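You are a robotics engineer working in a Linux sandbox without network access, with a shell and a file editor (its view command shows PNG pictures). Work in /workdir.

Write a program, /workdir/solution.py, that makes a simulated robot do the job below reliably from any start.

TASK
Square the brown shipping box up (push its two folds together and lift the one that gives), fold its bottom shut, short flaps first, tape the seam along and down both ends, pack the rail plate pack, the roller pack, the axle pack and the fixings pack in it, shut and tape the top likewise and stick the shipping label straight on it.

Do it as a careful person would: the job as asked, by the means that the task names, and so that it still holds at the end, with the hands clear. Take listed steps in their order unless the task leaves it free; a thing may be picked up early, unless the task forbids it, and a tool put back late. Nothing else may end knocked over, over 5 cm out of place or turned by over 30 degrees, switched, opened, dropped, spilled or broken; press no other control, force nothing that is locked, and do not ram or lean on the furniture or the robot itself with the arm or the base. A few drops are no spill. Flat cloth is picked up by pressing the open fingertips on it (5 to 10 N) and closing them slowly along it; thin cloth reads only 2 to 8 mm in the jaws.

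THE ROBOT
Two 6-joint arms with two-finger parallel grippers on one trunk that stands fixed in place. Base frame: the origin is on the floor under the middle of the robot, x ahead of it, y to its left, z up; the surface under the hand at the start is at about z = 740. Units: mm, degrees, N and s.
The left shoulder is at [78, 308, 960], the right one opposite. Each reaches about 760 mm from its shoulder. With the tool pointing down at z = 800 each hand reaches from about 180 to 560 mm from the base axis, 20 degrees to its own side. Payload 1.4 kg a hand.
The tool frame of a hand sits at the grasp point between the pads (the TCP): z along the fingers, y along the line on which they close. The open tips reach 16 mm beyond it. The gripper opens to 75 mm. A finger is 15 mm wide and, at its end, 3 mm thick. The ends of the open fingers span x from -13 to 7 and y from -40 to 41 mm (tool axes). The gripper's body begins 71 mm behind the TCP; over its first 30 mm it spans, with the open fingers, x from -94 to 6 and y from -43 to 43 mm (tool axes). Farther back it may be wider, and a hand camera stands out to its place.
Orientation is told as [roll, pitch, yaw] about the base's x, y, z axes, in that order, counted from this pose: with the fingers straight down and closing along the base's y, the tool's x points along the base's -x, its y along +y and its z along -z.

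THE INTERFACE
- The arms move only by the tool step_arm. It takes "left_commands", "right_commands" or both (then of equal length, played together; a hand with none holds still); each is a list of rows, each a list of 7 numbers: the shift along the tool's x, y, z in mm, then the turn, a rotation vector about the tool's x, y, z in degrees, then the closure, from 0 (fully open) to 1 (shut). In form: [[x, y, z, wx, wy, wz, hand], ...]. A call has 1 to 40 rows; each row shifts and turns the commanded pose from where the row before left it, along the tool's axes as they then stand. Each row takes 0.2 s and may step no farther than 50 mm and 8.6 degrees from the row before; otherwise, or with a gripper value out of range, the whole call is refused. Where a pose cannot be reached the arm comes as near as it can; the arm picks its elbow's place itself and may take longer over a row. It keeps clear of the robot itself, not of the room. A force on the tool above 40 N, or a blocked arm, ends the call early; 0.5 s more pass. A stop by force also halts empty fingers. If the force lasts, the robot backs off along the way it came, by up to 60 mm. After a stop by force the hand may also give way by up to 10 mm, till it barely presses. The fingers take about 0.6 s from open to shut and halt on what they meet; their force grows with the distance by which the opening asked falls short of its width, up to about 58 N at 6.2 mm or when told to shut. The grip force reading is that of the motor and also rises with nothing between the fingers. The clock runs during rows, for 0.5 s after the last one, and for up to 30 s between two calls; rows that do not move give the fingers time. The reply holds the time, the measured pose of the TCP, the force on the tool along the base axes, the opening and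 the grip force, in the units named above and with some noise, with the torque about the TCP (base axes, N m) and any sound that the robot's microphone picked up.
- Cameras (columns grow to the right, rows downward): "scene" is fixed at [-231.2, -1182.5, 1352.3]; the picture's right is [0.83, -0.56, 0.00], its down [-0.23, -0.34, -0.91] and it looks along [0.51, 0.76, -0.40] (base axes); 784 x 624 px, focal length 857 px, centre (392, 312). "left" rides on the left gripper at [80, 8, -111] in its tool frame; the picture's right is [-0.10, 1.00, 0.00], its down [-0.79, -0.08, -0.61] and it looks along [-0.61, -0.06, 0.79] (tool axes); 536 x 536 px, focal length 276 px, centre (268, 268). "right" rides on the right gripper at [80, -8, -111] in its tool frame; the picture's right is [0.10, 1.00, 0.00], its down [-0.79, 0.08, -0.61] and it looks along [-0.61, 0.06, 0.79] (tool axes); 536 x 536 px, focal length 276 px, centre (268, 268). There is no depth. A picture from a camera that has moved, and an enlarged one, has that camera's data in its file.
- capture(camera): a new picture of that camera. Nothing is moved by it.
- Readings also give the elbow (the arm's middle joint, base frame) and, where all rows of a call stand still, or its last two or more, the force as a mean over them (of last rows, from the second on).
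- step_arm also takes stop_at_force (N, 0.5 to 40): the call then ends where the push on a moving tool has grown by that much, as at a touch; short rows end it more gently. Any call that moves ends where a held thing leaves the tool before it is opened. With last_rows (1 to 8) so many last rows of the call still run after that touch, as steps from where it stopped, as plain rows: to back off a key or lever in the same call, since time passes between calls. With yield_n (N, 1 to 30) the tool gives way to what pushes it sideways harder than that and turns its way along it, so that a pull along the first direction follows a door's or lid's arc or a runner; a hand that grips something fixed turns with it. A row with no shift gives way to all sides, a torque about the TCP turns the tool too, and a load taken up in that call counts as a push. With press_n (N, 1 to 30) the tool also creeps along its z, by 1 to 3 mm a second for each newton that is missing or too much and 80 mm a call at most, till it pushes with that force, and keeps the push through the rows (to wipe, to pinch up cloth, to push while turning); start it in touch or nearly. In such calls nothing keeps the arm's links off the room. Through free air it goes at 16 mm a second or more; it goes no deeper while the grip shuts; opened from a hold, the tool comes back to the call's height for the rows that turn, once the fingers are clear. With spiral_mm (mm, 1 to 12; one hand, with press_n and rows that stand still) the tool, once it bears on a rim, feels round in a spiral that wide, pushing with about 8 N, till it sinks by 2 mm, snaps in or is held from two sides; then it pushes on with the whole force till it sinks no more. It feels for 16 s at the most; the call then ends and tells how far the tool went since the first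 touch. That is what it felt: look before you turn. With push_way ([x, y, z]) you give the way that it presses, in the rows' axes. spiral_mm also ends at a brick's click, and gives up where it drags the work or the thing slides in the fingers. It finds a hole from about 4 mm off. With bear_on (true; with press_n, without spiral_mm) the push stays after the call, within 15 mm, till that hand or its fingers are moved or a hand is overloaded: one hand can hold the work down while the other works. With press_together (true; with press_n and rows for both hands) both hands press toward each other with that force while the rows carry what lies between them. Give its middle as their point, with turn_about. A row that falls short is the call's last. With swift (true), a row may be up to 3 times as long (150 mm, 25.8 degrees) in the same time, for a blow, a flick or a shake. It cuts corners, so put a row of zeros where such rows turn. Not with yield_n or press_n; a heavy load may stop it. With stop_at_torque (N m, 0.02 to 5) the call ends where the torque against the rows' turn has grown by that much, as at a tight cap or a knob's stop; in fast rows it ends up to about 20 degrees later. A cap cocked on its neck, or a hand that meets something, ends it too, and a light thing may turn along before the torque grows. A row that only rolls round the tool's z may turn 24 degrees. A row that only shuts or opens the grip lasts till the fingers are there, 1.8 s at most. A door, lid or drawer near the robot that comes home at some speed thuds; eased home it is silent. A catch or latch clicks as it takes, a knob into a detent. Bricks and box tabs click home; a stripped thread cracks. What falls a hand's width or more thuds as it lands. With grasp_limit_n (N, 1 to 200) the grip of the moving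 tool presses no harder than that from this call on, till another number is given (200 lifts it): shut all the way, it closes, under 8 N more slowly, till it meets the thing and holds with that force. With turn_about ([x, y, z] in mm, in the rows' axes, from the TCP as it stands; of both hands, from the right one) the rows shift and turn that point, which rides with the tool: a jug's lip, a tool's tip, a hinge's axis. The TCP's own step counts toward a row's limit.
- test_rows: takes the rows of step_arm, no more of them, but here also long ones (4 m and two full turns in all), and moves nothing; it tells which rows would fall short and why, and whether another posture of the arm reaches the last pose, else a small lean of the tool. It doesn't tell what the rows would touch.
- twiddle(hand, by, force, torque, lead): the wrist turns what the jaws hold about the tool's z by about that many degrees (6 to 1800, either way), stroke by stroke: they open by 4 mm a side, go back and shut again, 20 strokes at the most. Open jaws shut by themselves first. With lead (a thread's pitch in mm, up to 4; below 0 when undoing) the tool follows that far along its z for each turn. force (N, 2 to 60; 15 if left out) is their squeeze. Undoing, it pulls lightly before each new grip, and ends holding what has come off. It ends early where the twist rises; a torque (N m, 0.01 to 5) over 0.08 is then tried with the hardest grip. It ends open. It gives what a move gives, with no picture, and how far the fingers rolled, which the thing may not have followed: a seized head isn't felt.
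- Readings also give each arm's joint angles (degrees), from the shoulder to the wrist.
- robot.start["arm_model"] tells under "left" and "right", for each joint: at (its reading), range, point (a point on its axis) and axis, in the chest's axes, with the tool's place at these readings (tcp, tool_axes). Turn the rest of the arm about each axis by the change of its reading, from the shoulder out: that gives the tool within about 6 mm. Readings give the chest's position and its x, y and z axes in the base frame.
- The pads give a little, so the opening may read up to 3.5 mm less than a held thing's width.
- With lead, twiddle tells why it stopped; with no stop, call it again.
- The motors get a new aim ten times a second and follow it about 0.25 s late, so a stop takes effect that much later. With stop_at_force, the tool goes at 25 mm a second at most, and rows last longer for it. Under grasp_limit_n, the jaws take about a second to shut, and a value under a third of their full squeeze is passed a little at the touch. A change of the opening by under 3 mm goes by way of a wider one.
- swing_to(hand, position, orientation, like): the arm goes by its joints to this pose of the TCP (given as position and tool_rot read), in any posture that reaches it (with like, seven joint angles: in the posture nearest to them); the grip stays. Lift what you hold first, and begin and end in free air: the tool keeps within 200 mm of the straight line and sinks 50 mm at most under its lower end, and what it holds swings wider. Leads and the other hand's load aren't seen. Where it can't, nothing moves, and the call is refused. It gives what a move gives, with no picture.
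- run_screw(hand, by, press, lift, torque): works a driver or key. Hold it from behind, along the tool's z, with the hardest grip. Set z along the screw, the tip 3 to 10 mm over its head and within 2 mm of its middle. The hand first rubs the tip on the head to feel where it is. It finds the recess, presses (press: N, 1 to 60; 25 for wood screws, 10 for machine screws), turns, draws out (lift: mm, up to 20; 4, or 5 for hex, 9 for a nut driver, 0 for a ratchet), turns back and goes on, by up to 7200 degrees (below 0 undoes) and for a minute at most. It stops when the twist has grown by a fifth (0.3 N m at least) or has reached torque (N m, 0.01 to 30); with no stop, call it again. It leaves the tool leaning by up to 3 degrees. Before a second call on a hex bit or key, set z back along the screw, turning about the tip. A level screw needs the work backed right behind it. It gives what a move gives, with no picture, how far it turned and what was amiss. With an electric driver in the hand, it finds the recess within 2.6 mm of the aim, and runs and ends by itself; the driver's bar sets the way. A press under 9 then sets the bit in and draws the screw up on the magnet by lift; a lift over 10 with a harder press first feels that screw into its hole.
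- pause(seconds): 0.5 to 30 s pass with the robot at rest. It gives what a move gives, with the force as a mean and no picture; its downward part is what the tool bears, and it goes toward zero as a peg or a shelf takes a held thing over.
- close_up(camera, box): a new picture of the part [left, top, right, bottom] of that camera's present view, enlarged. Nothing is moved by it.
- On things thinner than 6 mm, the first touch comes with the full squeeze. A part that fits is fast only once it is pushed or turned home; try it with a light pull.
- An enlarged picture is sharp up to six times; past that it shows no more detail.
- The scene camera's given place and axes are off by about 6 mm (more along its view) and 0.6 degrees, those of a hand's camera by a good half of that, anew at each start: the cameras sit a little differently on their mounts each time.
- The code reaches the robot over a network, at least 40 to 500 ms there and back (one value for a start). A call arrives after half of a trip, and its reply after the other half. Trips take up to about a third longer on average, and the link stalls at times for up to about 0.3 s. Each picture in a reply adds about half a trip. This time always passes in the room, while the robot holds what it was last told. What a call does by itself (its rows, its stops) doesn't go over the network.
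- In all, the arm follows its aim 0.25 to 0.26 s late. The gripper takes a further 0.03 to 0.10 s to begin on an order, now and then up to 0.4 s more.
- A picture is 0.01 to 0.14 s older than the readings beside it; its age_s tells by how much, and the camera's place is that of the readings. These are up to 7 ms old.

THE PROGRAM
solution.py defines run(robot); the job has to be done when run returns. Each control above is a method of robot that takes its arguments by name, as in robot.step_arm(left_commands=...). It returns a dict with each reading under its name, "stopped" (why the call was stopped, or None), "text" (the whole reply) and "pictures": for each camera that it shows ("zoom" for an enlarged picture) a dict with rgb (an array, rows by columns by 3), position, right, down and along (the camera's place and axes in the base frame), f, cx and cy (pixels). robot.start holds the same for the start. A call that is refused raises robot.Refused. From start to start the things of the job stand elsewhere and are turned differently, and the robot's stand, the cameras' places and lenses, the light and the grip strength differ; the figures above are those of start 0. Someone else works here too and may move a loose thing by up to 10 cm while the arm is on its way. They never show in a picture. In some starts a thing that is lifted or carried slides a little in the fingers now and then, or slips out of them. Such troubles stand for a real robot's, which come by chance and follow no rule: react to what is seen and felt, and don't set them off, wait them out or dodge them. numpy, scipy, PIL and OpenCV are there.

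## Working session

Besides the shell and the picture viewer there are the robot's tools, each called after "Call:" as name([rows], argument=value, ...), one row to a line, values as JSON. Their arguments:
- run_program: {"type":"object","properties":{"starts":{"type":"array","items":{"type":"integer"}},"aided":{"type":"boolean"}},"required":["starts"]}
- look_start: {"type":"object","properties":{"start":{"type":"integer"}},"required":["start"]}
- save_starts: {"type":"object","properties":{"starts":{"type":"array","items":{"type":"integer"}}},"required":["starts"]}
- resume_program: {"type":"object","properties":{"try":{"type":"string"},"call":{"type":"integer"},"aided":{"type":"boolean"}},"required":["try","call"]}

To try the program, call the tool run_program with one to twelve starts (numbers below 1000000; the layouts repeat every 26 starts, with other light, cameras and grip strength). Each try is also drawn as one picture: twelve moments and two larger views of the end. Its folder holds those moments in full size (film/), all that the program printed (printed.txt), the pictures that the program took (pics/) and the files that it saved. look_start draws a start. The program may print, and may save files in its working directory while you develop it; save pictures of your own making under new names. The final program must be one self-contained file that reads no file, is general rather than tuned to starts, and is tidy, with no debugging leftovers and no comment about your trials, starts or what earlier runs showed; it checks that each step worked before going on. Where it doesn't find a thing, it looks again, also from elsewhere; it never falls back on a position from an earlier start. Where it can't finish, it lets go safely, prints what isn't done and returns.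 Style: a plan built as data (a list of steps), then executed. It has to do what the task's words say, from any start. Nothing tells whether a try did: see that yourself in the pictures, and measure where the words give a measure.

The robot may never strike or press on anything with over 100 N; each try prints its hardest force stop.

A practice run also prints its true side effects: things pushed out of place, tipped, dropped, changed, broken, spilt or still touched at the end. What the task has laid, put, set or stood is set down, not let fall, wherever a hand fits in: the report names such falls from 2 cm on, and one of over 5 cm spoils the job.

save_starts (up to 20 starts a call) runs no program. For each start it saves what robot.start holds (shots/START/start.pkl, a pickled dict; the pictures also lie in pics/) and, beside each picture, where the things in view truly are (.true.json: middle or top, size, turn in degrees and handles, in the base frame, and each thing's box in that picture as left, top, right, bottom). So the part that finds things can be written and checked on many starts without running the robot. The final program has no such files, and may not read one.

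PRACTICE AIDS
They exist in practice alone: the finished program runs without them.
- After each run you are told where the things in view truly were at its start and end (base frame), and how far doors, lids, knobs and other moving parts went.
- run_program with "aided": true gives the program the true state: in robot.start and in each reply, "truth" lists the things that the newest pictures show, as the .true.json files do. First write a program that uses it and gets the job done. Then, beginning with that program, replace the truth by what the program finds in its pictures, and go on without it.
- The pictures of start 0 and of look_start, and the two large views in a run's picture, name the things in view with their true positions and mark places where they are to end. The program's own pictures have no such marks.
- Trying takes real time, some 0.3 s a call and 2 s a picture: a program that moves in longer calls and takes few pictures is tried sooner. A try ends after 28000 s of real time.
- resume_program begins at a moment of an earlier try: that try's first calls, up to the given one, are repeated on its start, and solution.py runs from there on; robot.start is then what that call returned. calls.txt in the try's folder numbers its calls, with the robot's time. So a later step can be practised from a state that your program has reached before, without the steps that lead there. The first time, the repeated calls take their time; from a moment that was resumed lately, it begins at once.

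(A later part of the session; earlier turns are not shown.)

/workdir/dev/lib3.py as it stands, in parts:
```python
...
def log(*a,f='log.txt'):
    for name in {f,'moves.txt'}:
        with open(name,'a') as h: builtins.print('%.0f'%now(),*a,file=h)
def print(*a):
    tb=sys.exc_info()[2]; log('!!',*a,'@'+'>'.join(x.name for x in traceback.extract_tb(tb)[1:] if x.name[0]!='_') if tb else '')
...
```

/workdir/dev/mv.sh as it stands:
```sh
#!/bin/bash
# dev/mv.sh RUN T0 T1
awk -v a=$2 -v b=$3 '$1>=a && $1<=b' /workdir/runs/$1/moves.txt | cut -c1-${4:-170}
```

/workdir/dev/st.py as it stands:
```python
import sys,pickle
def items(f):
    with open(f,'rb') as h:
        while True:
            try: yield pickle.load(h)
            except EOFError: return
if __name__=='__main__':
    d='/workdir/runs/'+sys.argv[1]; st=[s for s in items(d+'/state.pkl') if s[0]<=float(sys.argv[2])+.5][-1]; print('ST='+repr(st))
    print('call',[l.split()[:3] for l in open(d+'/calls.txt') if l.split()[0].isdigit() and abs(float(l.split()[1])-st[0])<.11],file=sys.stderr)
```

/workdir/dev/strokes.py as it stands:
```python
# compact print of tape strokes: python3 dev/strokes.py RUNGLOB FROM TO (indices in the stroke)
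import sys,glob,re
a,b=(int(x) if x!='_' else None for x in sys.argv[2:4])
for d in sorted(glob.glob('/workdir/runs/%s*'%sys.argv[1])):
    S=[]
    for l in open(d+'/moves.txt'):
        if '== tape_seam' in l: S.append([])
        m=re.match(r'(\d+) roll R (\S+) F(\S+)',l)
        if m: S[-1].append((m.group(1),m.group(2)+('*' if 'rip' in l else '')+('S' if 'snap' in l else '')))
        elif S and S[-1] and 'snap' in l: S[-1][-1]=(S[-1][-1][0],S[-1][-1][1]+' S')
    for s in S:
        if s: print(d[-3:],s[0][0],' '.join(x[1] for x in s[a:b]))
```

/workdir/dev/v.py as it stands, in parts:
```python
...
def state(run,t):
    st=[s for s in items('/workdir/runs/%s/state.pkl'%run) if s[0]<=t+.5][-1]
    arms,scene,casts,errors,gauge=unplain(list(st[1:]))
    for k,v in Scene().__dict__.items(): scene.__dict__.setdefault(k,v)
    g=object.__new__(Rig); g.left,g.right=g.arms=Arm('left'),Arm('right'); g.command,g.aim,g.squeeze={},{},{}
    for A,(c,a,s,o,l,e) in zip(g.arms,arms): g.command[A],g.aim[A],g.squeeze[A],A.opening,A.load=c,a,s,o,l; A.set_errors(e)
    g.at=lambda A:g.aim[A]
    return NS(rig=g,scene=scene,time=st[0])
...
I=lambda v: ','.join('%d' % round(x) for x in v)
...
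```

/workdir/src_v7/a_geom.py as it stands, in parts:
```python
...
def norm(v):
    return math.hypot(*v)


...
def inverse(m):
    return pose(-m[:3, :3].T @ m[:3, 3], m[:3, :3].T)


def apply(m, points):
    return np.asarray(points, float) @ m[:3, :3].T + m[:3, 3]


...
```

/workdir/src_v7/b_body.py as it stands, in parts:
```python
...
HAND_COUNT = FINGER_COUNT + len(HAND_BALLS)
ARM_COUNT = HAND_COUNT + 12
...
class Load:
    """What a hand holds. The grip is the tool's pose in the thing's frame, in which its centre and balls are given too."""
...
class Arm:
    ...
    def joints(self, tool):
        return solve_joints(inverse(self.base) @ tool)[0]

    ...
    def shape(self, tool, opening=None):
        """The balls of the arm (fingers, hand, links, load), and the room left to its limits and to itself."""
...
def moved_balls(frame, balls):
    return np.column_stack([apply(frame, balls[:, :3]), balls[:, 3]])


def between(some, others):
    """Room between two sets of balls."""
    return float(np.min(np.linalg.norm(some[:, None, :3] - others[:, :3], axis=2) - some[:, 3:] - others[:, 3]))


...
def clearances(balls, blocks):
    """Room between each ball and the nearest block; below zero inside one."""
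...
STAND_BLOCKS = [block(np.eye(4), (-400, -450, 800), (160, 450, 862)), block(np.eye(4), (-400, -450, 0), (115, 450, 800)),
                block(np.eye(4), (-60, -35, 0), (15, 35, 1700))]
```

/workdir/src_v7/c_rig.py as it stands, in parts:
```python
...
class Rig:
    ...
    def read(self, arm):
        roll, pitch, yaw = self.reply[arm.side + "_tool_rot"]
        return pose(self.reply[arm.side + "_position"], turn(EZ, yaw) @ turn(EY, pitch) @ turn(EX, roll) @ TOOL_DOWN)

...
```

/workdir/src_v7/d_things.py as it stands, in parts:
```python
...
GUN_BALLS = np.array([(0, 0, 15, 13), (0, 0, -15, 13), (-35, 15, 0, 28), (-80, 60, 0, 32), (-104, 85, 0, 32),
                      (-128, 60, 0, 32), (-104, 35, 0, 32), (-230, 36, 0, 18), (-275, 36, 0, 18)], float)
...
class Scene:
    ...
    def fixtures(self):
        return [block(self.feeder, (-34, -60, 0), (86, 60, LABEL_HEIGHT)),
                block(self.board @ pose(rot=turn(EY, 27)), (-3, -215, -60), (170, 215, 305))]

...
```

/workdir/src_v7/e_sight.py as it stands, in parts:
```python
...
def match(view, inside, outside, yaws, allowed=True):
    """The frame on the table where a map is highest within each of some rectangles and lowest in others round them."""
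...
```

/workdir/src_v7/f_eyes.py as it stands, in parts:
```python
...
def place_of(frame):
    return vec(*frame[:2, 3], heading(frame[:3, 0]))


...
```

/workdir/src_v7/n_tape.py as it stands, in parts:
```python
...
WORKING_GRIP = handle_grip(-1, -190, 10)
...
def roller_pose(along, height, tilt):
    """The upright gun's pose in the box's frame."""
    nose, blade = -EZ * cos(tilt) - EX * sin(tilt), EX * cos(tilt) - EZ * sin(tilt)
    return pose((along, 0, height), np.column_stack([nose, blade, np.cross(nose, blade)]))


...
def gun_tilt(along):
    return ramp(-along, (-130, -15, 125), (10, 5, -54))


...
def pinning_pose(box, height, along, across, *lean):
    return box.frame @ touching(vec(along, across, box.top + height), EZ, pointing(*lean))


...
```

```bash
cd /workdir && cat > tmp/g1.py <<'E'
exec(open('dev/v.py').read())
for run,t in (('057_start39',422),('060_start37',418),('060_start53',946),('061_start44',409),('063_start54',498),('063_start70',508),('063_start72',670),('063_start93',862)):
    try:
        j=state(run,t+2.2); g=j.rig; G=g.aim[g.right]@inverse(WORKING_GRIP)
        print(run,j.time,'roller',I(G[:3,3]),'nose',np.round(G[:3,0],2),'up',np.round(G[:3,2],2),'roll',I(apply(G,(-104,60,0))),'box',I(place_of(j.scene.box.frame)),'board',I(place_of(j.scene.board)),'edge',j.scene.front_edge,'gun0',I(place_of(j.scene.gun)))
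        os.system("awk '$1>=%d' runs/%s/log.txt | grep -m1 '  gun [0-9]' "%(t,run))
    except Exception as e: print(run,e)
E
python3 -u tmp/g1.py; dev/mv.sh 063_start93 850 866; ls runs/063_start93 runs/063_start93/film; grep -n "" runs/063_start93/calls.txt | awk '$2>853 && $2<866' | cut -c1-200
```

```text
057_start39 424.2 roller 534,-270,913 nose [ 0.   0.1 -1. ] up [-0.8 -0.6 -0.1] roll 569,-330,1011 box 418,-143,-54 board 732,-184,-3 edge 312.0 gun0 602,-437,41
432   gun 3 NONE q0.21/5.6 []
060_start37 419.8 roller 615,-428,884 nose [0.8 0.7 0.1] up [-0.1 -0.   1. ] roll 498,-452,877 box 491,-53,-33 board 844,-144,0 edge 368.0 gun0 604,-430,41
428   gun 3 609,-447,43 err 1,2,0 q0.89/1.1
060_start53 948.4 roller 650,-442,1087 nose [ 0.5  0.5 -0.7] up [-0.7  0.7 -0. ] roll 567,-522,1121 box 383,-154,-57 board 740,-232,0 edge 252.0 gun0 602,-440,40
955   gun 3 759,-613,14  q0.86/1.8
061_start44 411.6 roller 568,-493,976 nose [0.7 0.6 0.2] up [-0.4  0.1  0.9] roll 457,-514,936 box 397,-144,-56 board 656,-232,0 edge 172.0 gun0 519,-620,10
418   gun 3 539,-601,18 err -1,1,0 q0.97/2.8
063_start54 499.7 roller 609,-431,957 nose [0.7 0.7 0.1] up [-0.2  0.1  1. ] roll 494,-462,939 box 422,-124,-48 board 692,-168,12 edge 268.0 gun0 595,-443,40
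510   gun 3 683,-438,96  q0.95/3.3
063_start70 509.6 roller 502,-307,1021 nose [-0.   1.  -0.1] up [-0.8  0.1  0.6] roll 466,-416,985 box 389,-143,-55 board 652,-228,0 edge 164.0 gun0 513,-620,10
519   gun 3 651,-383,110  q0.94/5.1
063_start72 672.6 roller 515,-239,1048 nose [-0.3  0.9 -0.2] up [-0.8 -0.1  0.6] roll 511,-356,1019 box 412,-147,-55 board 804,-320,0 edge 316.0 gun0 622,-422,41
680   gun 3 NONE q0.20/9.3 []
063_start93 863.8 roller 490,-214,907 nose [-0.2  0.2 -0.9] up [-0.7 -0.7  0. ] roll 552,-281,985 box 463,-150,-55 board 828,-224,-12 edge 368.0 gun0 605,-433,40
875   gun 3 837,-303,101  q0.89/4.9
854 travel R 179,0,149 F2,1,-4 
854   in_hand  gun -1,0,0 0,2,0
854   box 2 T1 463,-150,-55 s1 90,90,90,90 err 1,-4,0 q0.81/1.6 W87 b93/92/90/90 t0/?/1/1
858 roll R 149,2,142 F1,1,-4 
860 roll R 145,1,142 F2,1,-3 
862 roll R 161,17,332 F-1,-1,-1 | t0/2/1/1 heard: thud
862 !! sound roll heard: thud
862 !! Trouble: stopped in row 7 (right hand): the held thing left the tool; the commanded pose is now the measured one @tape_seam>roll_tape_on>roll>move
862 == let_go (1385)
864 let_go L -78,2,195 F0,0,0 R 161,18,333 F-2,0,0 
866 jaws R 161,18,333 F0,0,0 
runs/063_start93:
calls.txt
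film
film.png
log.txt
moves.txt
pics
printed.txt
solution.py
state.pkl
vision.pkl

runs/063_start93/film:
00_0s.png
01_52s.png
02_171s.png
03_304s.png
04_504s.png
05_754s.png
06_790s.png
07_895s.png
08_1070s.png
09_1318s.png
10_1497s.png
11_1509s.png
330:330 853.7 s step_arm
331:331 854.2 s capture
332:332 855.0 s close_up
333:333 855.8 s capture
334:334 858.3 s step_arm
335:335 859.7 s step_arm
336:336 862.2 s step_arm
337:337 863.8 s step_arm
338:338 865.7 s step_arm
```

```bash
cd /workdir; dev/mv.sh 063_start72 538 562 130; dev/mv.sh 063_start93 505 530 130;  dev/mv.sh 063_start93 705 720 130; python3 dev/strokes.py 063 -10 _ | cut -c1-200
```

```text
538 roll_tape L -67,3,223 F0,0,-1 | t0/?/?/?
540 travel L -49,76,225 F0,0,0 | t0/?/1/?
542 roll_tape L -54,75,192 F-1,-3,11 | t0/?/0/?
545 roll R 6,9,223 F1,1,6 
547 roll R -37,5,221 F1,0,5  heard: snap, rip
550 roll R -73,-1,220 F0,1,5  heard: rip
553 roll R -97,-7,215 F1,0,5  heard: rip
554 roll R -110,-8,211 F2,-1,3 
556 roll R -123,-1,212 F0,-1,3  heard: rip
557 roll R -131,-1,212 F1,-1,3 
558 roll R -140,-1,212 F3,-1,2  heard: rip
559 roll R -147,-1,212 F1,0,2 
559 !! Trouble: the roller does not get over the box's far end @tape_seam>roll_tape_on
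559 == let_go (931)
561 let_go L -52,73,197 F-2,0,0 R -149,-1,215 F0,-1,-4 
507 roll_tape L -52,68,189 F2,1,12 
510 roll R -3,-2,198 F1,1,4  heard: rip
513 roll R -38,-6,196 F1,1,3 | 462,-146,876,-55 heard: rip
516 roll R -70,-6,197 F1,1,3  heard: rip
519 roll R -100,-4,197 F1,-1,1  heard: rip
521 roll R -111,-8,197 F4,-1,0 | 463,-146,876,-55
522 roll R -110,-10,197 F6,-1,-2 
524 roll R -111,-11,197 F7,0,0 
525 roll R -111,-11,197 F8,2,-3 
527 roll R -112,-16,198 F10,3,-3 
527 !! Trouble: the roller does not get over the box's far end @tape_seam>roll_tape_on
527 == let_go (868)
529 let_go L -51,66,194 F0,0,1 R -109,-18,199 F2,1,-3 
706 roll R -72,-5,195 F1,-1,1  heard: rip, rip
709 roll R -102,-3,195 F0,-3,2  heard: rip
711 roll R -111,-10,196 F4,0,2 
713 roll R -111,-9,197 F6,-1,-1 
714 roll R -112,-11,196 F7,0,-1 
716 roll R -113,-12,196 F8,0,-2 
717 roll R -114,-18,196 F8,1,-3 
717 !! Trouble: the roller does not get over the box's far end @tape_seam>roll_tape_on
717 == let_go (1157)
720 let_go L -51,79,195 F-1,-1,0 R -110,-19,197 F-1,1,-4 
t54 438 -43,-5,197 -73,-4,198 -101,-5,197 -119,-4,197 -138,3,191 -143,8,170 -143,2,167 -133,-4,166 -133,-3,153 -133,-2,139
t55 436 -38,-7,195* -69,-4,196* -103,-2,196* -124,0,196* -142,1,181 -138,1,169 -138,1,167 -133,-5,164* -133,-3,154 -133,-3,141* S
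t55 1039 -35,-6,112* -67,-4,113* -104,0,113* -127,1,112* -145,1,97 -140,2,86 -139,2,85 -135,-2,79* -135,-2,73 -135,-2,55* S
t56 386 -35,-3,197* -68,-3,198* -102,0,198* -122,1,198* -142,0,181 -137,2,169 -138,1,167 -134,-2,164* -133,0,154 -134,0,140* S
t56 856 -31,-3,114* -65,-3,115* -103,1,115* -125,1,114* -145,1,99 -139,2,85 -139,1,82 -135,-2,80* -135,-1,73 -135,-1,56* S
t57 436 -37,-7,196* -66,-5,197* -100,-2,197* -121,1,197* -141,2,185 -138,3,169 -138,3,168 -134,-2,163* -134,-2,153 -134,-2,140* S
t57 873 -35,-4,113* -68,-3,115* -100,0,115* -124,1,114* -143,2,101 -140,3,86 -140,2,83 -136,0,81* -135,0,70 -135,0,54* S
t58 517 -37,-6,195* -69,-3,197* -101,-3,197* -122,-1,197* -143,1,180 -138,3,169 -137,0,167 -133,-3,165* -133,-3,154 -133,-2,140* S
t58 994 -34,-7,112* -67,-4,113* -101,0,114* -124,1,114* -141,1,98 -138,2,86 -138,2,84 -134,-2,81* -134,-3,71 -133,-3,54* S
t69 420 -120,-3,195* -126,-2,196 -128,-5,195 -131,-7,195 -157,-2,179 -138,7,168 -139,3,169 -135,-1,164* -134,-3,154 -134,-2,137* S
t69 964 -40,-5,116* -71,-4,117* -99,-5,116* -120,-3,115* -144,2,104 -142,5,85 -142,1,83 -139,-2,80* -139,-2,68 -139,-3,56*
t70 772 -37,-7,195* -69,-2,197* -103,0,198* -124,0,197* -145,2,183 -138,0,169 -137,0,166 -134,-3,164* -134,-2,154 -133,-2,139* S
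t70 1251 -37,-6,112* -68,-3,114* -104,0,114* -144,2,98* -148,1,98 -138,0,87 -137,-1,82 -134,-5,80* -134,-1,73 -134,-2,55* S
t72 519 42,11,225 6,9,223 -37,5,221*S -73,-1,220* -97,-7,215* -110,-8,211 -123,-1,212* -131,-1,212 -140,-1,212* -147,-1,212
t73 463 -40,-7,195* -71,-4,196* -104,-1,196* -124,0,196* -143,1,181 -138,4,171 -138,1,167 -134,-1,165* -134,-1,154 -134,-1,137* S
t73 968 -37,-5,112* -70,-3,113* -103,-1,113* -125,1,112* -143,1,98 -139,3,86 -139,2,84 -134,-2,81* -134,-3,71 -134,-2,54* S
t75 533 -37,-6,195* -70,-4,196* -103,0,196* -137,3,184* -148,1,179 -140,1,169 -138,0,168 -133,-4,165* -132,-1,154 -132,-1,140* S
t75 1009 -35,-4,112* -69,-3,113* -106,3,113* -145,4,94* -152,4,98 -138,0,89 -138,0,82 -133,-3,82* -133,-2,73 -133,-1,54* S
t93 475 34,0,200* -3,-2,198* -38,-6,196* -70,-6,197* -100,-4,197* -111,-8,197 -110,-10,197 -111,-11,197 -111,-11,197 -112,-16,198
t93 667 32,-2,199* -10,-5,197* -39,-7,195* -72,-5,195* -102,-3,195* -111,-10,196 -111,-9,197 -112,-11,196 -113,-12,196 -114,-18,196
t93 858 149,2,142 145,1,142 161,17,332
```

```bash
cd /workdir && dev/mv.sh 063_start72 514 538 130; grep -h "pin\b\|pinning\|choose left" runs/063_start{93,69,58}/log.txt | head; sed -n '/^class Load/,$p' src/b_body.py; sed -n '1,/^class Load/p' src/b_body.py | cut -c1-200
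```

```text
516 travel R 178,-1,149 F2,1,-4 | t0/?/0/?
516   in_hand  gun 0,0,-1 0,0,0
516   box 2 T1 409,-148,-56 s0 90,90,90,90 err -2,-1,-1 q0.87/1.5 W87 b91/90/90/90 t0/?/0/?
519 roll R 149,-1,139 F2,2,-3 
520 roll R 144,0,140 F2,1,-4 
522 roll R 124,-3,142 F7,0,-3 | t0/?/1/? 410,-147,877,-55 heard: rip
524 roll R 122,-4,155 F4,0,-4 | r88 409,-146,878,-55 heard: rip
525 roll R 120,-3,178 F5,0,-5 | 409,-145,878,-55 heard: rip
527 roll R 119,-3,189 F4,0,-5 | 408,-144,879,-55
528 roll R 115,0,201 F1,-2,-4  heard: rip
530 roll R 85,6,218 F-1,0,6 | t0/?/0/? r90 411,-147,876,-55 heard: rip
532 roll R 70,6,223 F1,0,9  heard: rip
534 roll R 54,9,225 F1,1,7 
536 roll R 42,11,225 F1,1,6 
538 roll_tape L -67,3,223 F0,0,-1 | t0/?/?/?
452   pin 11 -50,69,38,-31,32
644   pin 20 -50,74,41,-34,25
836   pin 14 -50,76,50,-25,-84
1064   choose left 4 9,16,0,2,8
1144   choose left 4 9,16,-1,1,8
399   pin 22 -50,76,50,-34,-83
619   choose left 3 9,15,0,-7,9
686   choose left 4 9,16,0,-4,10
946   pin 16 -50,73,37,-28,37
500   pin 27 -50,76,50,-33,-87
class Load:
    """What a hand holds. The grip is the tool's pose in the thing's frame, in which its centre and balls are given too."""

    def __init__(self, name=None, grip=np.eye(4), weight=0.0, centre=(0, 0, 0), balls=()):
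        self.name, self.grip, self.weight = name, grip, weight
        self.centre, self.balls = apply(inverse(grip), centre), moved_balls(inverse(grip), np.reshape(balls, (-1, 4)))


class Arm:
    """One arm. Its errors are: six joint offsets, the shift and tilt of its base, and those of its camera."""

    def __init__(self, side):
        self.side, self.outward = side, -1.0 if side == "left" else 1.0
        self.opening, self.load = 75.0, Load()
        self.set_errors(USUAL_ERRORS)

    def set_errors(self, errors):
        self.errors = errors
        self.base = pose(ARM_BASE[self.side]) @ small_pose(errors[6:12])

    def joints(self, tool):
        return solve_joints(inverse(self.base) @ tool)[0]

    def tool(self, joints):
        return chain(self.base, joints)[0]

    def unwound(self, tool):
        """A pose, rolled back a little if it takes the last joint too near its limit."""
        roll = self.joints(tool)[5] - self.errors[5]
        back = np.sign(roll) * ramp(abs(roll) - JOINT_HIGH[5], (-8, 12), (0, -20))
        return tool @ pose(WRIST_IN_TOOL, turn(EZ, back)) @ pose(-WRIST_IN_TOOL)

    def true_pose(self, read):
        joints = solve_joints(shifted(read, -ARM_BASE[self.side]))[0] + self.errors[:6]
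        return self.tool(joints + sag(joints))

    def read_pose(self, true):
        joints = self.joints(true)
        return chain(pose(ARM_BASE[self.side]), np.clip(joints - sag(joints) - self.errors[:6], JOINT_LOW, JOINT_HIGH))[0]

    def strain(self, tool, force, at):
        """The joint angles at a pose, and their torques when a point of the tool exerts a force."""
        joints = self.joints(tool)
        _, points, axes = chain(self.base, joints)
        return joints, torques(points, axes, apply(tool, at), np.asarray(force, float))

    def pressing(self, tool, force, at=TIP):
        """The pose to ask for so that the soft arm, standing at the tool pose, exerts a force with one of its points."""
        joints, torque = self.strain(tool, force, at)
        lead = GIVE * torque
        return self.tool(joints + lead / max(1.0, gap(tool, self.tool(joints + lead))[0] / MOST_LEAD))

    def against_load(self, tool, give):
        """The pose that results where each joint yields to lifting the load by so many degrees per N m."""
        if not self.load.weight:
            return tool
        joints, torque = self.strain(tool, self.load.weight * EZ, self.load.centre)
        return self.tool(joints + give * torque)

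    def shape(self, tool, opening=None):
        """The balls of the arm (fingers, hand, links, load), and the room left to its limits and to itself."""
        joints, slack = solve_joints(inverse(self.base) @ tool)
        _, points, axes = chain(self.base, joints)
        shoulder, elbow, pitch, wrist = points[1:5]
        finger = FINGER_BALLS + (0, (self.opening if opening is None else opening) / 2, 0, 0)
        hand = np.vstack([np.stack([finger, finger * (1, -1, 1, 1)], axis=1).reshape(-1, 4), HAND_BALLS])
        bend = elbow + turn(axes[1], joints[1] + joints[2] - 90) @ EZ * FOREARM_RISE
        links = [(*(wrist + 55 * axes[4]), 34), (*(wrist + 82 * axes[4]), 35), (*pitch, 42)]
        links += [(*(pitch + share * (bend - pitch)), 34) for share in (0.25, 0.5, 0.75, 1.0)]
        links += [(*(elbow + share * (shoulder - elbow)), radius)
                  for share, radius in ((0, 50), (0.3, 38), (0.55, 38), (0.8, 40), (1, 50))]
        balls = np.vstack([moved_balls(tool, hand), links, moved_balls(tool, self.load.balls)])
        carried = np.delete(balls, np.s_[HAND_COUNT:ARM_COUNT], axis=0)
        read = joints - self.errors[:6]
        spare = min(np.delete(read - JOINT_LOW, 2).min(), np.min(JOINT_HIGH - read), slack / 2 - 2, between(carried, np.array(links[-4:])) - 10)
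        return balls, float(spare)


# ---------------------------------------------------------------- room
# Everything that is not an arm is a block: a pose and three half sizes.

def moved_balls(frame, balls):
    return np.column_stack([apply(frame, balls[:, :3]), balls[:, 3]])


def between(some, others):
    """Room between two sets of balls."""
    return float(np.min(np.linalg.norm(some[:, None, :3] - others[:, :3], axis=2) - some[:, 3:] - others[:, 3]))


def block(frame, low, high):
    low, high = vec(*low), vec(*high)
    return frame @ pose((low + high) / 2), (high - low) / 2


def speckle(solid):
    """Balls of no size all over a block."""
    frame, half = solid
    grid = np.stack(np.meshgrid(*[np.linspace(-size, size, int(size / 13) + 2) for size in half], 0), axis=-1).reshape(-1, 4)
    return moved_balls(frame, grid[np.any(np.abs(grid[:, :3]) > half - 0.01, axis=1)])


def clearances(balls, blocks):
    """Room between each ball and the nearest block; below zero inside one."""
    if not blocks:
        return np.full(len(balls), 999.0)
    frames, halves = np.array([b[0] for b in blocks]), np.array([b[1] for b in blocks])
    beyond = np.abs((balls[None, :, :3] - frames[:, None, :3, 3]) @ frames[:, :3, :3]) - halves[:, None]
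    return (np.linalg.norm(np.maximum(beyond, 0), axis=2) + np.minimum(beyond.max(axis=2), 0)).min(axis=0) - balls[:, 3]


TABLE_BLOCK = block(np.eye(4), (-300, -1500, 0), (1500, 1500, TABLE))
STAND_BLOCKS = [block(np.eye(4), (-400, -450, 800), (160, 450, 862)), block(np.eye(4), (-400, -450, 0), (115, 450, 800)),
                block(np.eye(4), (-60, -35, 0), (15, 35, 1700))]


# ---------------------------------------------------------------- the arms
# Joints: base, shoulder, elbow, wrist pitch, wrist yaw, roll; both arms are counted in the same sense.

ARM_BASE = {"left": vec(60, 300, 960), "right": vec(60, -300, 960)}
SHOULDER_OUT, UPPER_ARM, FOREARM, FOREARM_RISE, WRIST_LINK = 20.0, 264.0, 245.0, 60.0, 74.0
WRIST_IN_TOOL = vec(-44.0, 0.0, -166.3)
TIP = vec(-1, 0, 16)
JOINT_LOW = vec(-148, -88, 31, -88, -88, -118)  # with a straighter elbow the force readings run wild
JOINT_HIGH = vec(148, 118, 175, 88, 88, 118)
JOINT_ZERO = vec(0, 0, 90, 0, 0, 0)
ARM_CHAIN = [(vec(0, 0, 0), EZ), (vec(SHOULDER_OUT, 0, 0), EY), (vec(0, 0, UPPER_ARM), EY),
             (vec(FOREARM, 0, FOREARM_RISE), EY), (vec(WRIST_LINK, 0, 0), EZ), (vec(0, 0, 0), EX)]
TOOL_ON_WRIST = pose((166.3, 0, -44.0), np.array([[0, 0, 1.0], [0, 1, 0], [-1, 0, 0]]))
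GIVE = np.degrees(1 / vec(80, 80, 80, 10, 10, 10))  # degrees per N m by which a joint trails its command
MOST_LEAD = 88.0  # an arm that trails its command by much more counts as blocked
FLEX = vec(0, 0.09, 0.04, 0.85, 0.85, 0.85)  # degrees per N m by which a link bends, unseen by the readings
USUAL_ERRORS = vec(0, -0.4, 0.2, *np.zeros(7), -1, *np.zeros(7))

# An arm is a set of balls: x, y, z in the tool frame, and radius.
FINGER_BALLS = np.array([(3, 1, 13, 3), (-6, 1, 13, 3), (2, 2, -5, 5), (-22, 2, -5, 5), (0, 6, -25, 8),
                         (-42, 5, -25, 8), (-3, 13, -46, 11), (-48, 13, -46, 11), (-86, 4, -46, 9)], float)
HAND_BALLS = np.array([(-44, 0, -90, 35), (-44, 0, -128, 33), (-44, 0, -166, 37), (-20, 35, -66, 16),
                       (-20, -35, -66, 16), (-68, 35, -66, 16), (-68, -35, -66, 16), (88, 0, -120, 19),
                       (55, 0, -110, 9), (20, 0, -100, 9)], float)
FINGER_COUNT = 2 * len(FINGER_BALLS)
HAND_COUNT = FINGER_COUNT + len(HAND_BALLS)
ARM_COUNT = HAND_COUNT + 12


def solve_joints(tool):
    """Joint angles for a tool pose, given from the arm's base, and how far the arm is from full stretch."""
    wrist = apply(tool, WRIST_IN_TOOL)
    base = heading(wrist)
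    plane = turn(EZ, base)
    along = plane.T @ tool[:3, 2]
    yaw = math.degrees(math.asin(min(1.0, max(-1.0, along[1]))))
    dip = wrap(heading((along[0], -along[2])) - 45) + 45
    out = math.hypot(wrist[0], wrist[1]) - SHOULDER_OUT - WRIST_LINK * cos(dip)
    up = wrist[2] + WRIST_LINK * sin(dip)
    span, fore = math.hypot(out, up), math.hypot(FOREARM, FOREARM_RISE)
    used = min(max(span, 20.0), UPPER_ARM + fore - 0.01)
    inner = math.degrees(math.acos((UPPER_ARM ** 2 + used ** 2 - fore ** 2) / (2 * UPPER_ARM * used)))
    shoulder = heading((up, out)) - inner
    fore_dip = heading((FOREARM, FOREARM_RISE)) - heading(vec(out, up) - UPPER_ARM * vec(sin(shoulder), cos(shoulder)))
    roll_frame = (plane @ turn(EY, dip) @ turn(EZ, yaw)).T @ tool[:3, 1]
    joints = vec(base, shoulder, 90 + fore_dip - shoulder, dip - fore_dip, yaw, heading(roll_frame[1:]))
    return joints, UPPER_ARM + fore - span


def chain(base, joints):
    """Tool pose, and a point and the direction of each joint's axis."""
    m, points, axes = base, [], []
    for (offset, axis), angle in zip(ARM_CHAIN, joints - JOINT_ZERO):
        m = m @ pose(offset, from_rotvec(axis * angle))
        points.append(m[:3, 3])
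        axes.append(m[:3, :3] @ axis)
    return m @ TOOL_ON_WRIST, np.array(points), np.array(axes)


def torques(points, axes, at, force):
    """Torque (N m) about each joint of a force that acts at a point."""
    return np.sum(np.cross(at - points, force) * axes, axis=1) / 1000


def sag(joints):
    """How far the links bend under their own weight."""
    tool, points, axes = chain(np.eye(4), joints)
    masses = [(6, 7, apply(tool, (-38, 0, -95))), (4, 4, points[4]), (3, 6.5, points[3]), (2, 11.5, points[2])]
    total = np.zeros(6)
    for count, weight, at in masses:
        arm = at - points[:count]
        total[:count] += weight * (arm[:, 0] * axes[:count, 1] - arm[:, 1] * axes[:count, 0]) / 1000
    return FLEX * total


class Load:
```

```bash
cd /workdir && cat > tmp/g2.py <<'E'
exec(open('dev/v.py').read())
import re
for run in sys.argv[1:]:
  for l in open('runs/%s/log.txt'%run):
    m=re.match(r'(\d+)\s+pin (-?\d+) (\S+)',l)
    if not m: continue
    t=int(m[1]); pin=[float(x) for x in m[3].split(',')]
    j=state(run,t+25); g=j.rig; box=j.scene.box; g.right.load=Load()
    L=g.left.shape(pinning_pose(box,0,*pin),0)[0]; out=[]
    for u in (-70,-90,-110,-128,-140,-156):
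        G=box.frame@roller_pose(u,box.top+12,gun_tilt(u)); R,sp=g.right.shape(G@WORKING_GRIP,20); R=np.vstack([R,moved_balls(G,GUN_BALLS)])
        d=np.linalg.norm(L[:,None,:3]-R[:,:3],axis=2)-L[:,3:]-R[:,3]; i,k=np.unravel_index(d.argmin(),d.shape)
        c=clearances(R,STAND_BLOCKS+j.scene.fixtures())
        out.append('%d:%d(L%d R%d) c%d s%d own%d'%(u,d.min(),i,k,c.min(),sp,between(R[ARM_COUNT:],R[HAND_COUNT:ARM_COUNT])))
    print(run[-2:],t,m[2],m[3],I(place_of(box.frame)),' '.join(out[2:]), I(g.right.joints(G@WORKING_GRIP)))
E
python3 tmp/g2.py 063_start93 063_start69 063_start58 063_start72; ls runs/063_start93/pics | wc -l
```

```text
93 452 11 -50,69,38,-31,32 462,-148,-56 -110:33(L33 R48) c48 s46 own103 -128:12(L35 R48) c48 s40 own104 -140:1(L35 R48) c48 s39 own104 -156:-13(L35 R48) c48 s37 own104 75,7,117,-24,-49,-47
93 644 20 -50,74,41,-34,25 463,-149,-55 -110:37(L25 R44) c48 s47 own103 -128:18(L35 R48) c48 s41 own104 -140:7(L35 R48) c48 s39 own104 -156:-5(L35 R48) c48 s37 own104 75,5,118,-24,-49,-47
93 836 14 -50,76,50,-25,-84 463,-150,-55 -110:22(L32 R48) c48 s47 own103 -128:25(L33 R48) c48 s41 own104 -140:15(L35 R48) c48 s39 own104 -156:0(L35 R48) c48 s37 own104 75,5,118,-24,-49,-47
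69 399 22 -50,76,50,-34,-83 463,-148,-54 -110:40(L33 R48) c49 s50 own103 -128:22(L35 R48) c49 s43 own104 -140:11(L35 R48) c49 s41 own104 -156:-1(L35 R48) c49 s39 own104 76,4,120,-24,-48,-47
69 946 16 -50,73,37,-28,37 446,-143,-60 -110:40(L35 R48) c49 s41 own103 -128:23(L35 R48) c49 s35 own104 -140:17(L35 R48) c49 s34 own104 -156:10(L35 R48) c49 s32 own104 77,21,120,-39,-55,-44
58 500 27 -50,76,50,-33,-87 402,-148,-57 -110:46(L32 R48) c46 s36 own103 -128:31(L35 R48) c32 s31 own104 -140:22(L35 R48) c27 s30 own104 -156:11(L35 R48) c20 s28 own103 86,7,116,-18,-60,-42
58 978 28 -49,70,49,-38,-87 394,-152,-60 -110:52(L22 R43) c46 s33 own103 -128:46(L36 R48) c33 s28 own103 -140:36(L36 R48) c28 s27 own103 -156:23(L36 R48) c22 s25 own103 86,17,123,-36,-63,-41
72 500 27 -50,76,50,-34,-90 409,-148,-56 -110:48(L32 R48) c47 s37 own103 -128:32(L35 R48) c35 s31 own104 -140:22(L35 R48) c30 s30 own104 -156:11(L35 R48) c23 s28 own104 85,6,117,-19,-59,-42
72 657 28 -49,72,48,-36,-88 412,-147,-55 -110:51(L22 R43) c47 s38 own103 -128:30(L35 R48) c34 s32 own104 -140:22(L35 R48) c28 s31 own104 -156:11(L35 R48) c20 s29 own104 86,4,119,-20,-58,-43
434
```

View /workdir/runs/063_start93/film/04_504s.png

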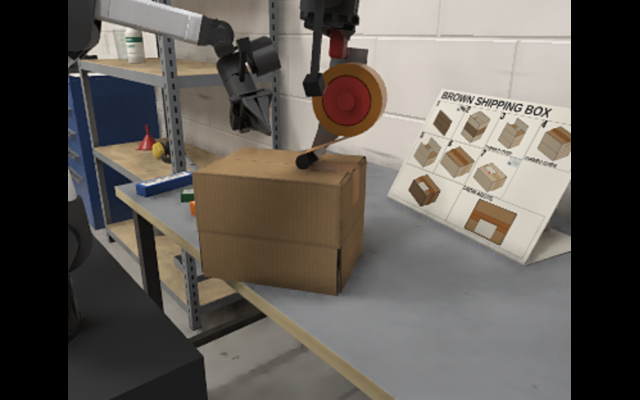

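```bash
cd /workdir && cat src/j_packs.py; awk '$1>=620 && $1<=900' runs/063_start55/log.txt | grep -v "== see_" | cut -c1-130
```

```text
# ---------------------------------------------------------------- the packs
# They wait on the left, clear of the work, and go into the middle of the box in two stacks, which leaves the short flaps room to bend.
# The long pack lies toward one end, so that the flap at the other can be bent past it.

STACKS = {"rail plate": (25, 27, None), "roller": (0, -27, None), "axle": (0, -27, "roller"), "fixings": (0, 27, "rail plate")}
WAITING_LINE, HOVER = 150.0, 52.0
DEPTHS = (1, 0.8, 0.6, 0.3, 0.15)


def pack_grip(name, flip, tilt, shift=0.0, lean=0.0):
    """The tool's pose, in a pack's frame, when it holds the pack across its width."""
    tips = (shift, 0, 8 + 26 * abs(sin(lean)) - PACKS[name][2] / 2)
    return pose(rot=turn(EZ, 180 * flip)) @ tip_at(tips, turn(EX, lean) @ turn(EY, -tilt) @ TOOL_DOWN)


def pack_load(name, grip):
    length, _, height = PACKS[name]
    return Load(name, grip, 1.2, balls=[(x * (length - height) / 2, y, 0, height / 2) for x in (-1, -0.5, 0, 0.5, 1) for y in (-8, 8)])


def squared(grip):
    """What becomes of a leaning grip when the jaws have turned the pack square to them."""
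    return pose(grip[:3, 3], tool_axes(grip[:3, 2] * (1, 0, 1), EY * grip[1, 1]))


def above(tool, up=HOVER):
    """A pose from which the fingers come down to another without straying along the line on which they close."""
    return shifted(tool, up * (EZ - tool[2, 1] * tool[:3, 1]))


def pick_cases(scene, name, tool):
    return [(each, scene.blocks(name)) for each in (tool, above(tool))]


def any_grip(job, name):
    """An arm and a grip with which a pack can be taken where it lies, and the room that they have."""
    frame, found = job.scene.packs[name], []
    for arm in job.rig.arms:
        for flip in (0, 1):
            numbers, room = best_posture(arm, lambda *numbers: pick_cases(job.scene, name, frame @ pack_grip(name, flip, *numbers)),
                                         [(-15, 8, 48), (-8, 0, 8), (-12, 0, 12)], PACKS[name][1] + 20, tries=40)
            found.append((arm, pack_grip(name, flip, *numbers), room))
    return max(found, key=lambda way: way[2] + 25 * (way[0] is job.rig.left))


def take_pack(job, name, arm, grip):
    rig, scene = job.rig, job.scene
    last, width = scene.packs[name], PACKS[name][1]
    rig.travel(arm, above(last @ grip), scene.blocks(), width + 24)
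    if strayed(last, see_pack(job, name, roam=False), 15, 12):
        raise Trouble("the %s pack is no longer where it was" % name)
    tool = scene.packs[name] @ grip
    arm.opening = max(width + vec(24, 18, 12), key=lambda opening: min(5, clearances(arm.shape(tool, opening)[0][:12], scene.blocks(name, "table")).min()))
    rig.move({arm: above(tool, 32)}, rest=1)
    rig.move({arm: rig.settle(arm, above(tool, 32)) @ tool}, rest=1)
    if abs(rig.grip(arm, 45) + 2 - width) > 6:
        raise Trouble("the fingers have missed the %s pack" % name)
    along, _, up = (inverse(scene.packs[name]) @ rig.at(arm))[:3, 3]
    arm.load = pack_load(name, squared(pose((along, grip[1, 3], up), grip[:3, :3])))
    rig.move({arm: above(tool)}, rest=1)


def check_pack_in_hand(job, arm):
    name = arm.load.name
    grip = find_in_hand(job.eyes.shoot(arm), name, [CUBE * PACKS[name] / 2], arm.load.grip)
    if grip is None:
        raise Trouble("the %s pack has slipped" % name)
    if strayed(grip, arm.load.grip, 14, 8):
        raise Trouble("the %s pack has turned in the fingers" % name)
    arm.load = pack_load(name, grip)


def release_pack(job, arm, place):
    """Sets the pack down at a place just under it."""
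    rig, width = job.rig, PACKS[arm.load.name][1]
    tool = place @ arm.load.grip
    rig.move({arm: shifted(tool, 10 * EZ)}, rest=1)
    tool = rig.settle(arm, shifted(tool, 10 * EZ)) @ tool
    rig.move({arm: shifted(tool, -2 * EZ)}, speed=60, rest=1)
    arm.load = Load()
    rig.move({arm: tool})
    rig.jaws(arm, width + 11)


def lay_flat(job, name):
    """Tips a pack over if it has come to lie on its side."""
    rig, scene = job.rig, job.scene
    last, (_, high, wide) = scene.packs[name], PACKS[name]
    if abs(last[2, 2]) > 0.5:
        return

    def tipping(angle, back, flip, way, tilt, lean):
        edge = flat_pose(*last[:2, 3], TABLE + angle / 20, heading(last[:3, 0]) + 180 * flip) @ pose(way * wide / 2 * EY, turn(EX, -way * angle))
        return edge @ tip_at((0, -way * wide / 2, high - 18), turn(EX, way * lean) @ turn(EY, -tilt) @ TOOL_DOWN) @ pose(-back * EZ)

    def plan(arm, *manner):
        posture, room = best_posture(arm, lambda *posture: [(tipping(*stage, *manner, *posture), scene.blocks(name)) for stage in itertools.product((48, 0), (0, HOVER))],
                                     [(-15, 8, 45), (0, 0, 8)], wide + 20, tries=40)
        return room, arm, (*manner, *posture)

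    room, arm, manner = max((plan(*each) for each in itertools.product(rig.arms, (0, 1), (1, -1))), key=lambda found: found[0])
    if room < -4:
        raise Trouble("no hand can tip the %s pack over" % name)
    make_way(job, arm)
    rig.travel(arm, tipping(0, HOVER, *manner), scene.blocks(), wide + 24)
    if strayed(last, see_pack(job, name, roam=False), 8, 8):
        raise Trouble("the %s pack is no longer where it was" % name)
    rig.move({arm: tipping(0, 0, *manner)}, rest=1)
    rig.grip(arm, 20)
    rig.move({arm: [tipping(angle, 0, *manner) for angle in (16, 32, 48)]}, rest=1)
    rig.jaws(arm, wide + 20)
    rig.move({arm: tipping(48, HOVER, *manner)}, speed=40, rest=1)
    if abs(see_pack(job, name)[2, 2]) < 0.5:
        raise Trouble("the %s pack still lies on its side" % name)


def waiting_place(job, name, arm, grip):
    """The free place farthest from the work where an arm can put a pack, and the left one can take it again."""
    scene, left = job.scene, job.rig.left

    def needs(frame, half):
        fingers = [(x, side * (half[1] + 12), 0, 9) for x in (-14, 0, 14) for side in (-1, 1)]
        return moved_balls(frame, np.vstack([speckle((np.eye(4), half * (1, 1, 0))) + (0, 0, 0, 7), fingers]))

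    half, blocks, places = PACKS[name] / 2, scene.blocks(name, "table"), []
    others = np.vstack([(0, 0, 0, 0)] + [needs(frame, PACKS[other] / 2) for other, frame in scene.packs.items() if other != name])
    for x, y, skew in itertools.product(range(240, 600, 14), range(0, int(scene.left_edge) - 25, 14), (0, -20, 20, -45, 45)):
        out = vec(x, y) - ARM_BASE["left"][:2]
        place = flat_pose(x, y, TABLE + half[2], heading(out) + skew)
        outline = apply(place, CUBE * half)
        if norm(out) > 265 and outline[:, 0].min() > scene.front_edge + 12 and outline[:, 1].max() < scene.left_edge - 14:
            places.append((min(outline[:, 1].min(), WAITING_LINE + 15) + 0.08 * min(y, 390) - 0.08 * abs(norm(out) - 330) - 0.2 * abs(skew), place))
    for _, place in sorted(places, key=lambda pair: -pair[0]):
        if min(clearances(others, [(place, half)]).min(), clearances(needs(place, half), blocks).min()) > 2:
            for turned in (place, place @ pose(rot=turn(EZ, 180))):
                if min(posture_room(each, pick_cases(scene, name, tool), 70) for each, tool in ((arm, turned @ grip), (left, place @ pack_grip(name, 0, 14)))) > 6:
                    return turned
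    raise Trouble("there is no free place for the %s pack" % name)


def set_pack_aside(job, name):
    rig, scene = job.rig, job.scene
    lay_flat(job, name)
    arm, grip, room = any_grip(job, name)
    if room < -4:
        raise Trouble("no hand can take the %s pack" % name)
    place = waiting_place(job, name, arm, squared(grip))
    make_way(job, arm)
    take_pack(job, name, arm, grip)
    rig.travel(arm, above(place @ arm.load.grip), scene.blocks(name))
    scene.packs[name] = place
    check_pack_in_hand(job, arm)
    release_pack(job, arm, place)
    rig.move({arm: above(rig.aim[arm])}, rest=1)
    see_pack(job, name)


def clear_work_place(job):
    """Moves the packs that lie where the box and the hands will have to go, and the others too if they take up too much room."""
    scene, moves = job.scene, dict.fromkeys(PACKS, 0)

    def in_the_way(name):
        return apply(scene.packs[name], CUBE * PACKS[name] / 2)[:, 1].min() < WAITING_LINE - 12

    while any(in_the_way(name) for name in PACKS):
        names = ([name for name in PACKS if in_the_way(name) and moves[name] < 2] or [name for name in PACKS if not moves[name] and any_grip(job, name)[2] > 4]
                 or [name for name in PACKS if in_the_way(name) and moves[name] < 3])
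        if not names:
            return
        name = next((name for name in sorted(names, key=moves.get) if any_grip(job, name)[2] > 4), names[0])
        set_pack_aside(job, name)
        moves[name] += 1


def place_in_box(box, name):
    along, across, under = STACKS[name]
    return box.frame @ pose((along, across, 2 * CARD + PACKS[name][2] / 2 + (PACKS[under][2] if under else 0)))


def plan_lowering(job, name):
    """The grip with which the left hand can reach a pack's place in the box, and the pack's poses on its way there from above (1)."""
    scene, blocks = job.scene, job.scene.blocks(name)

    def lowering(share, lean, lean_x, lean_y):
        place, high = place_in_box(scene.box, name), ramp(share, (0.3, 1), (0, 1))
        rise = TABLE + scene.box.top + FLAP + 28 + PACKS[name][2] / 2 - place[2, 3]
        return place @ pose((0, STACKS[name][1] * ramp(share, (0.2, 0.6), (0, -0.6)), share * rise), from_rotvec((lean + high * (lean_y - lean), high * lean_x, 0)))

    def cases(tilt, shift, *leans):
        return [(lowering(share, *leans) @ pack_grip(name, 0, tilt, shift), blocks) for share in (0, 1, 0.3, 0.65)]

    tilt, shift, *leans = choose(job.rig.left, cases, [(0, 10, 18), (-10, 2, 16), (-10, 0, 10), (-25, 0, 10), (-10, 0, 25)], PACKS[name][1] + 12)
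    return pack_grip(name, 0, tilt, shift), lambda share: lowering(share, *leans)


def leave_in_box(job, lowering):
    rig, left = job.rig, job.rig.left
    name, grip = left.load.name, left.load.grip
    release_pack(job, left, lowering(0))
    job.scene.packs.pop(name, None)
    rig.move({left: [lowering(share) @ grip for share in DEPTHS[::-1]]}, speed=150, rest=1)


def put_in_box(job, name):
    rig, scene, left = job.rig, job.scene, job.rig.left
    if name not in scene.packs:
        return
    lay_flat(job, name)
    grip, lowering = plan_lowering(job, name)

    def room(frame):
        return posture_room(left, pick_cases(scene, name, frame @ grip), PACKS[name][1] + 20)

    def best_way_round():
        return max((scene.packs[name] @ pose(rot=turn(EZ, angle)) for angle in (0, 180)), key=room)

    if room(best_way_round()) < 2:
        set_pack_aside(job, name)
    scene.packs[name] = best_way_round()
    swept = np.vstack([left.shape(lowering(share) @ grip)[0] for share in (0, 1)])
    rig.travel(rig.right, lookout(rig.right, int(between(swept, rig.right.shape(lookout(rig.right, 1))[0]) > 45)), scene.blocks())
    take_pack(job, name, left, grip)
    rig.travel(left, lowering(1) @ left.load.grip, scene.blocks(name))
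    check_pack_in_hand(job, left)
    expect_box(job)
    rig.move({left: [lowering(share) @ left.load.grip for share in DEPTHS]})
    leave_in_box(job, lowering)


def centre_in_box(job, name):
    """Looks for a pack in the box, and shifts it if it is in the way of a short flap."""
    rig, scene, left = job.rig, job.scene, job.rig.left
    grip, lowering = plan_lowering(job, name)
    if strayed(rig.aim[left], lowering(1) @ grip, 30, 15):
        rig.travel(left, lowering(1) @ grip, scene.blocks(), PACKS[name][1] + 11)
    for _ in range(3):
        picture = job.eyes.shoot(left)
        place = place_in_box(see_box(job, [picture], roam=False), name)
        found = fit_on_table([picture], name, [CUBE * PACKS[name] / 2], [place], scene.blocks("table"), (20, 12, 6, 4, 3), least=0.3)
        if found is None or strayed(place, found, 25, 10):
            floor = apply(scene.box.frame, [(u, v, 25) for u in range(-116, 117, 4) for v in range(-80, 81, 4)])
            if sample(picture.mask(name), picture.project(floor)[0]).sum() < 20:
                raise Trouble("the %s pack is not in the box" % name)
            return
        if abs((inverse(place) @ found)[0, 3]) < (3 if STACKS[name][2] else 5):
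            return
        rig.move({left: [lowering(share) @ grip for share in (*DEPTHS, 0)]}, rest=1)
        rig.grip(left, 45)
        left.load = pack_load(name, shifted(grip, ((inverse(found) @ rig.at(left))[0, 3] - grip[0, 3]) * EX))
        leave_in_box(job, lowering)


623 == centre_in_box rail plate (1069)
623   box 1 NONE q0.15/3.6 []
623   box 3 T3 327,-16,-93 s-2 0,0,0,0 err -1,2,0 q0.84/2.3 W87 b89/89/90/90 t0/1/1/0
623   lies rail -1,3,0 q1.00/1.2
623 == put_in_box roller (1075)
623   choose left 2 10,16,-2,-8,-10
631   pack 2 roll 306,354,96 err 14,19,89 q0.92/5.6
631 !! Trouble: the roller pack is no longer where it was @put_in_box>take_pack
631 == let_go (1084)
639 == look_again (1091)
639   box 3 T3 328,-21,-94 s-2 0,0,0,0 err 1,-3,-1 q0.39/3.7 W87 b89/?/?/? t0/1/1/0
639   gun 3 594,-442,41 err -1,0,1 q0.98/2.2
639   pack 3 NONE q0.00/15.0 ['roller']
639   pack 3 NONE q0.00/15.0 ['roller']
647   pack 3 NONE q0.00/15.0 ['roller']
653   pack 6 NONE q0.04/14.3 ['roller']
666   pack 9 roll 289,335,5 err -3,0,-2 q0.13/4.7
666   pack 3 axle 436,363,10 err -1,-2,1 q1.00/2.1
666   pack 3 fixi 565,249,-45 err 1,-2,1 q0.31/3.5
666 == put_in_box roller (1164)
666   choose left 2 10,16,-2,-8,-10
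681   pack 2 roll 290,332,7 err -2,-3,0 q1.00/1.6
692 !! sound travel heard: thud
692 !! Trouble: stopped in row 10 (left hand): the held thing left the tool; the commanded pose is now the measured one @put_in_bo
692 == let_go (1192)
700 == look_again (1200)
700   box 3 T3 328,-22,-94 s-2 0,0,0,0 err 1,-3,-1 q0.32/3.8 W87 b89/?/?/? t0/1/1/0
700   gun 3 594,-441,41 err -1,0,1 q0.98/2.2
700   pack 3 NONE q0.09/14.2 ['roller']
700   pack 3 NONE q0.00/15.0 ['roller']
709   pack 3 NONE q0.06/14.3 ['roller']
715   pack 6 NONE q0.03/14.3 ['roller']
728   pack 9 NONE q0.00/15.0 ['roller']
742   pack 12 NONE q0.00/15.0 ['roller']
742 !! Trouble: the roller pack is not to be seen @see_pack>seek
742   pack 3 axle 436,364,10 err -1,-1,1 q1.00/2.1
742   pack 3 fixi 565,250,-45 err 1,-1,1 q0.31/3.5
742 == put_in_box roller (1275)
742 == centre_in_box roller (1275)
742   choose left 2 10,16,-2,-8,-10
751   box 1 T3 325,-20,-93 s-2 0,0,0,0 err -3,-2,0 q0.96/1.3 W87 b?/89/90/90 t0/1/1/0
751   lies roll NONE q0.00/15.0
751 == put_in_box axle (1284)
758   pack 2 axle 435,363,10 err -2,-2,1 q1.00/1.6
772   in_hand  axle -1,0,0 0,1,0
772   box 2 T3 326,-19,-93 s-2 0,0,0,0 err -2,0,0 q0.88/1.9 W87 b89/89/90/90 t0/1/1/0
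783 == centre_in_box axle (1331)
783   box 1 T3 327,-19,-93 s-1 0,0,0,0 err -1,0,0 q1.00/1.5 W87 b89/89/90/90 t0/1/1/0
783   lies axle -1,0,-1 q0.47/2.1
783 == put_in_box fixings (1333)
791   pack 2 fixi 561,247,-45 err -3,-4,1 q1.00/1.6
800 !! Trouble: stopped in row 3 (left hand): the held thing left the tool; the commanded pose is now the measured one @put_in_box
800 == let_go (1351)
808 == look_again (1357)
808   box 3 T3 328,-20,-94 s-1 0,0,0,0 err 1,-2,-1 q0.33/3.8 W87 b89/?/?/? t0/1/1/0
808   gun 3 594,-440,41 err -1,1,1 q0.98/2.1
808   pack 3 fixi 563,247,-45 err 1,-1,1 q0.29/3.4
808 == put_in_box fixings (1362)
817   pack 2 fixi 559,246,-45 err -3,-2,1 q1.00/1.6
828   in_hand  fixi 0,0,0 0,-1,0
836   pack 2 fixi 367,419,21 err -2,-2,0 q1.00/1.6
839   pack 2 fixi 367,417,21 err -2,-4,0 q1.00/1.6
853   in_hand  fixi 0,0,0 0,0,0
853   box 2 T3 328,-5,-93 s-2 0,0,0,0 err 0,14,0 q0.83/3.4 W87 b89/89/90/90 t0/1/1/0
864 == centre_in_box fixings (1426)
864   box 1 T3 326,-18,-93 s-2 0,0,0,0 err -1,1,0 q1.00/1.3 W87 b89/89/90/90 t0/1/1/0
864   lies fixi -7,3,-1 q0.76/1.4
878   box 1 T3 326,-18,-93 s-2 0,0,0,0 err -2,1,0 q0.97/1.2 W87 b89/89/90/90 t0/1/1/0
878   lies fixi -5,2,0 q0.96/1.5
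891   box 1 T3 326,-18,-93 s-2 0,0,0,0 err -1,1,0 q0.97/1.1 W87 b89/89/90/90 t0/1/1/0
891   lies fixi 1,2,0 q0.82/1.4
891 == fold_short_flaps (1464)
899   box 3 T3 325,-17,-93 s-2 0,0,0,0 err -2,1,0 q0.78/1.3 W87 b89/89/90/90 t0/1/1/0
```

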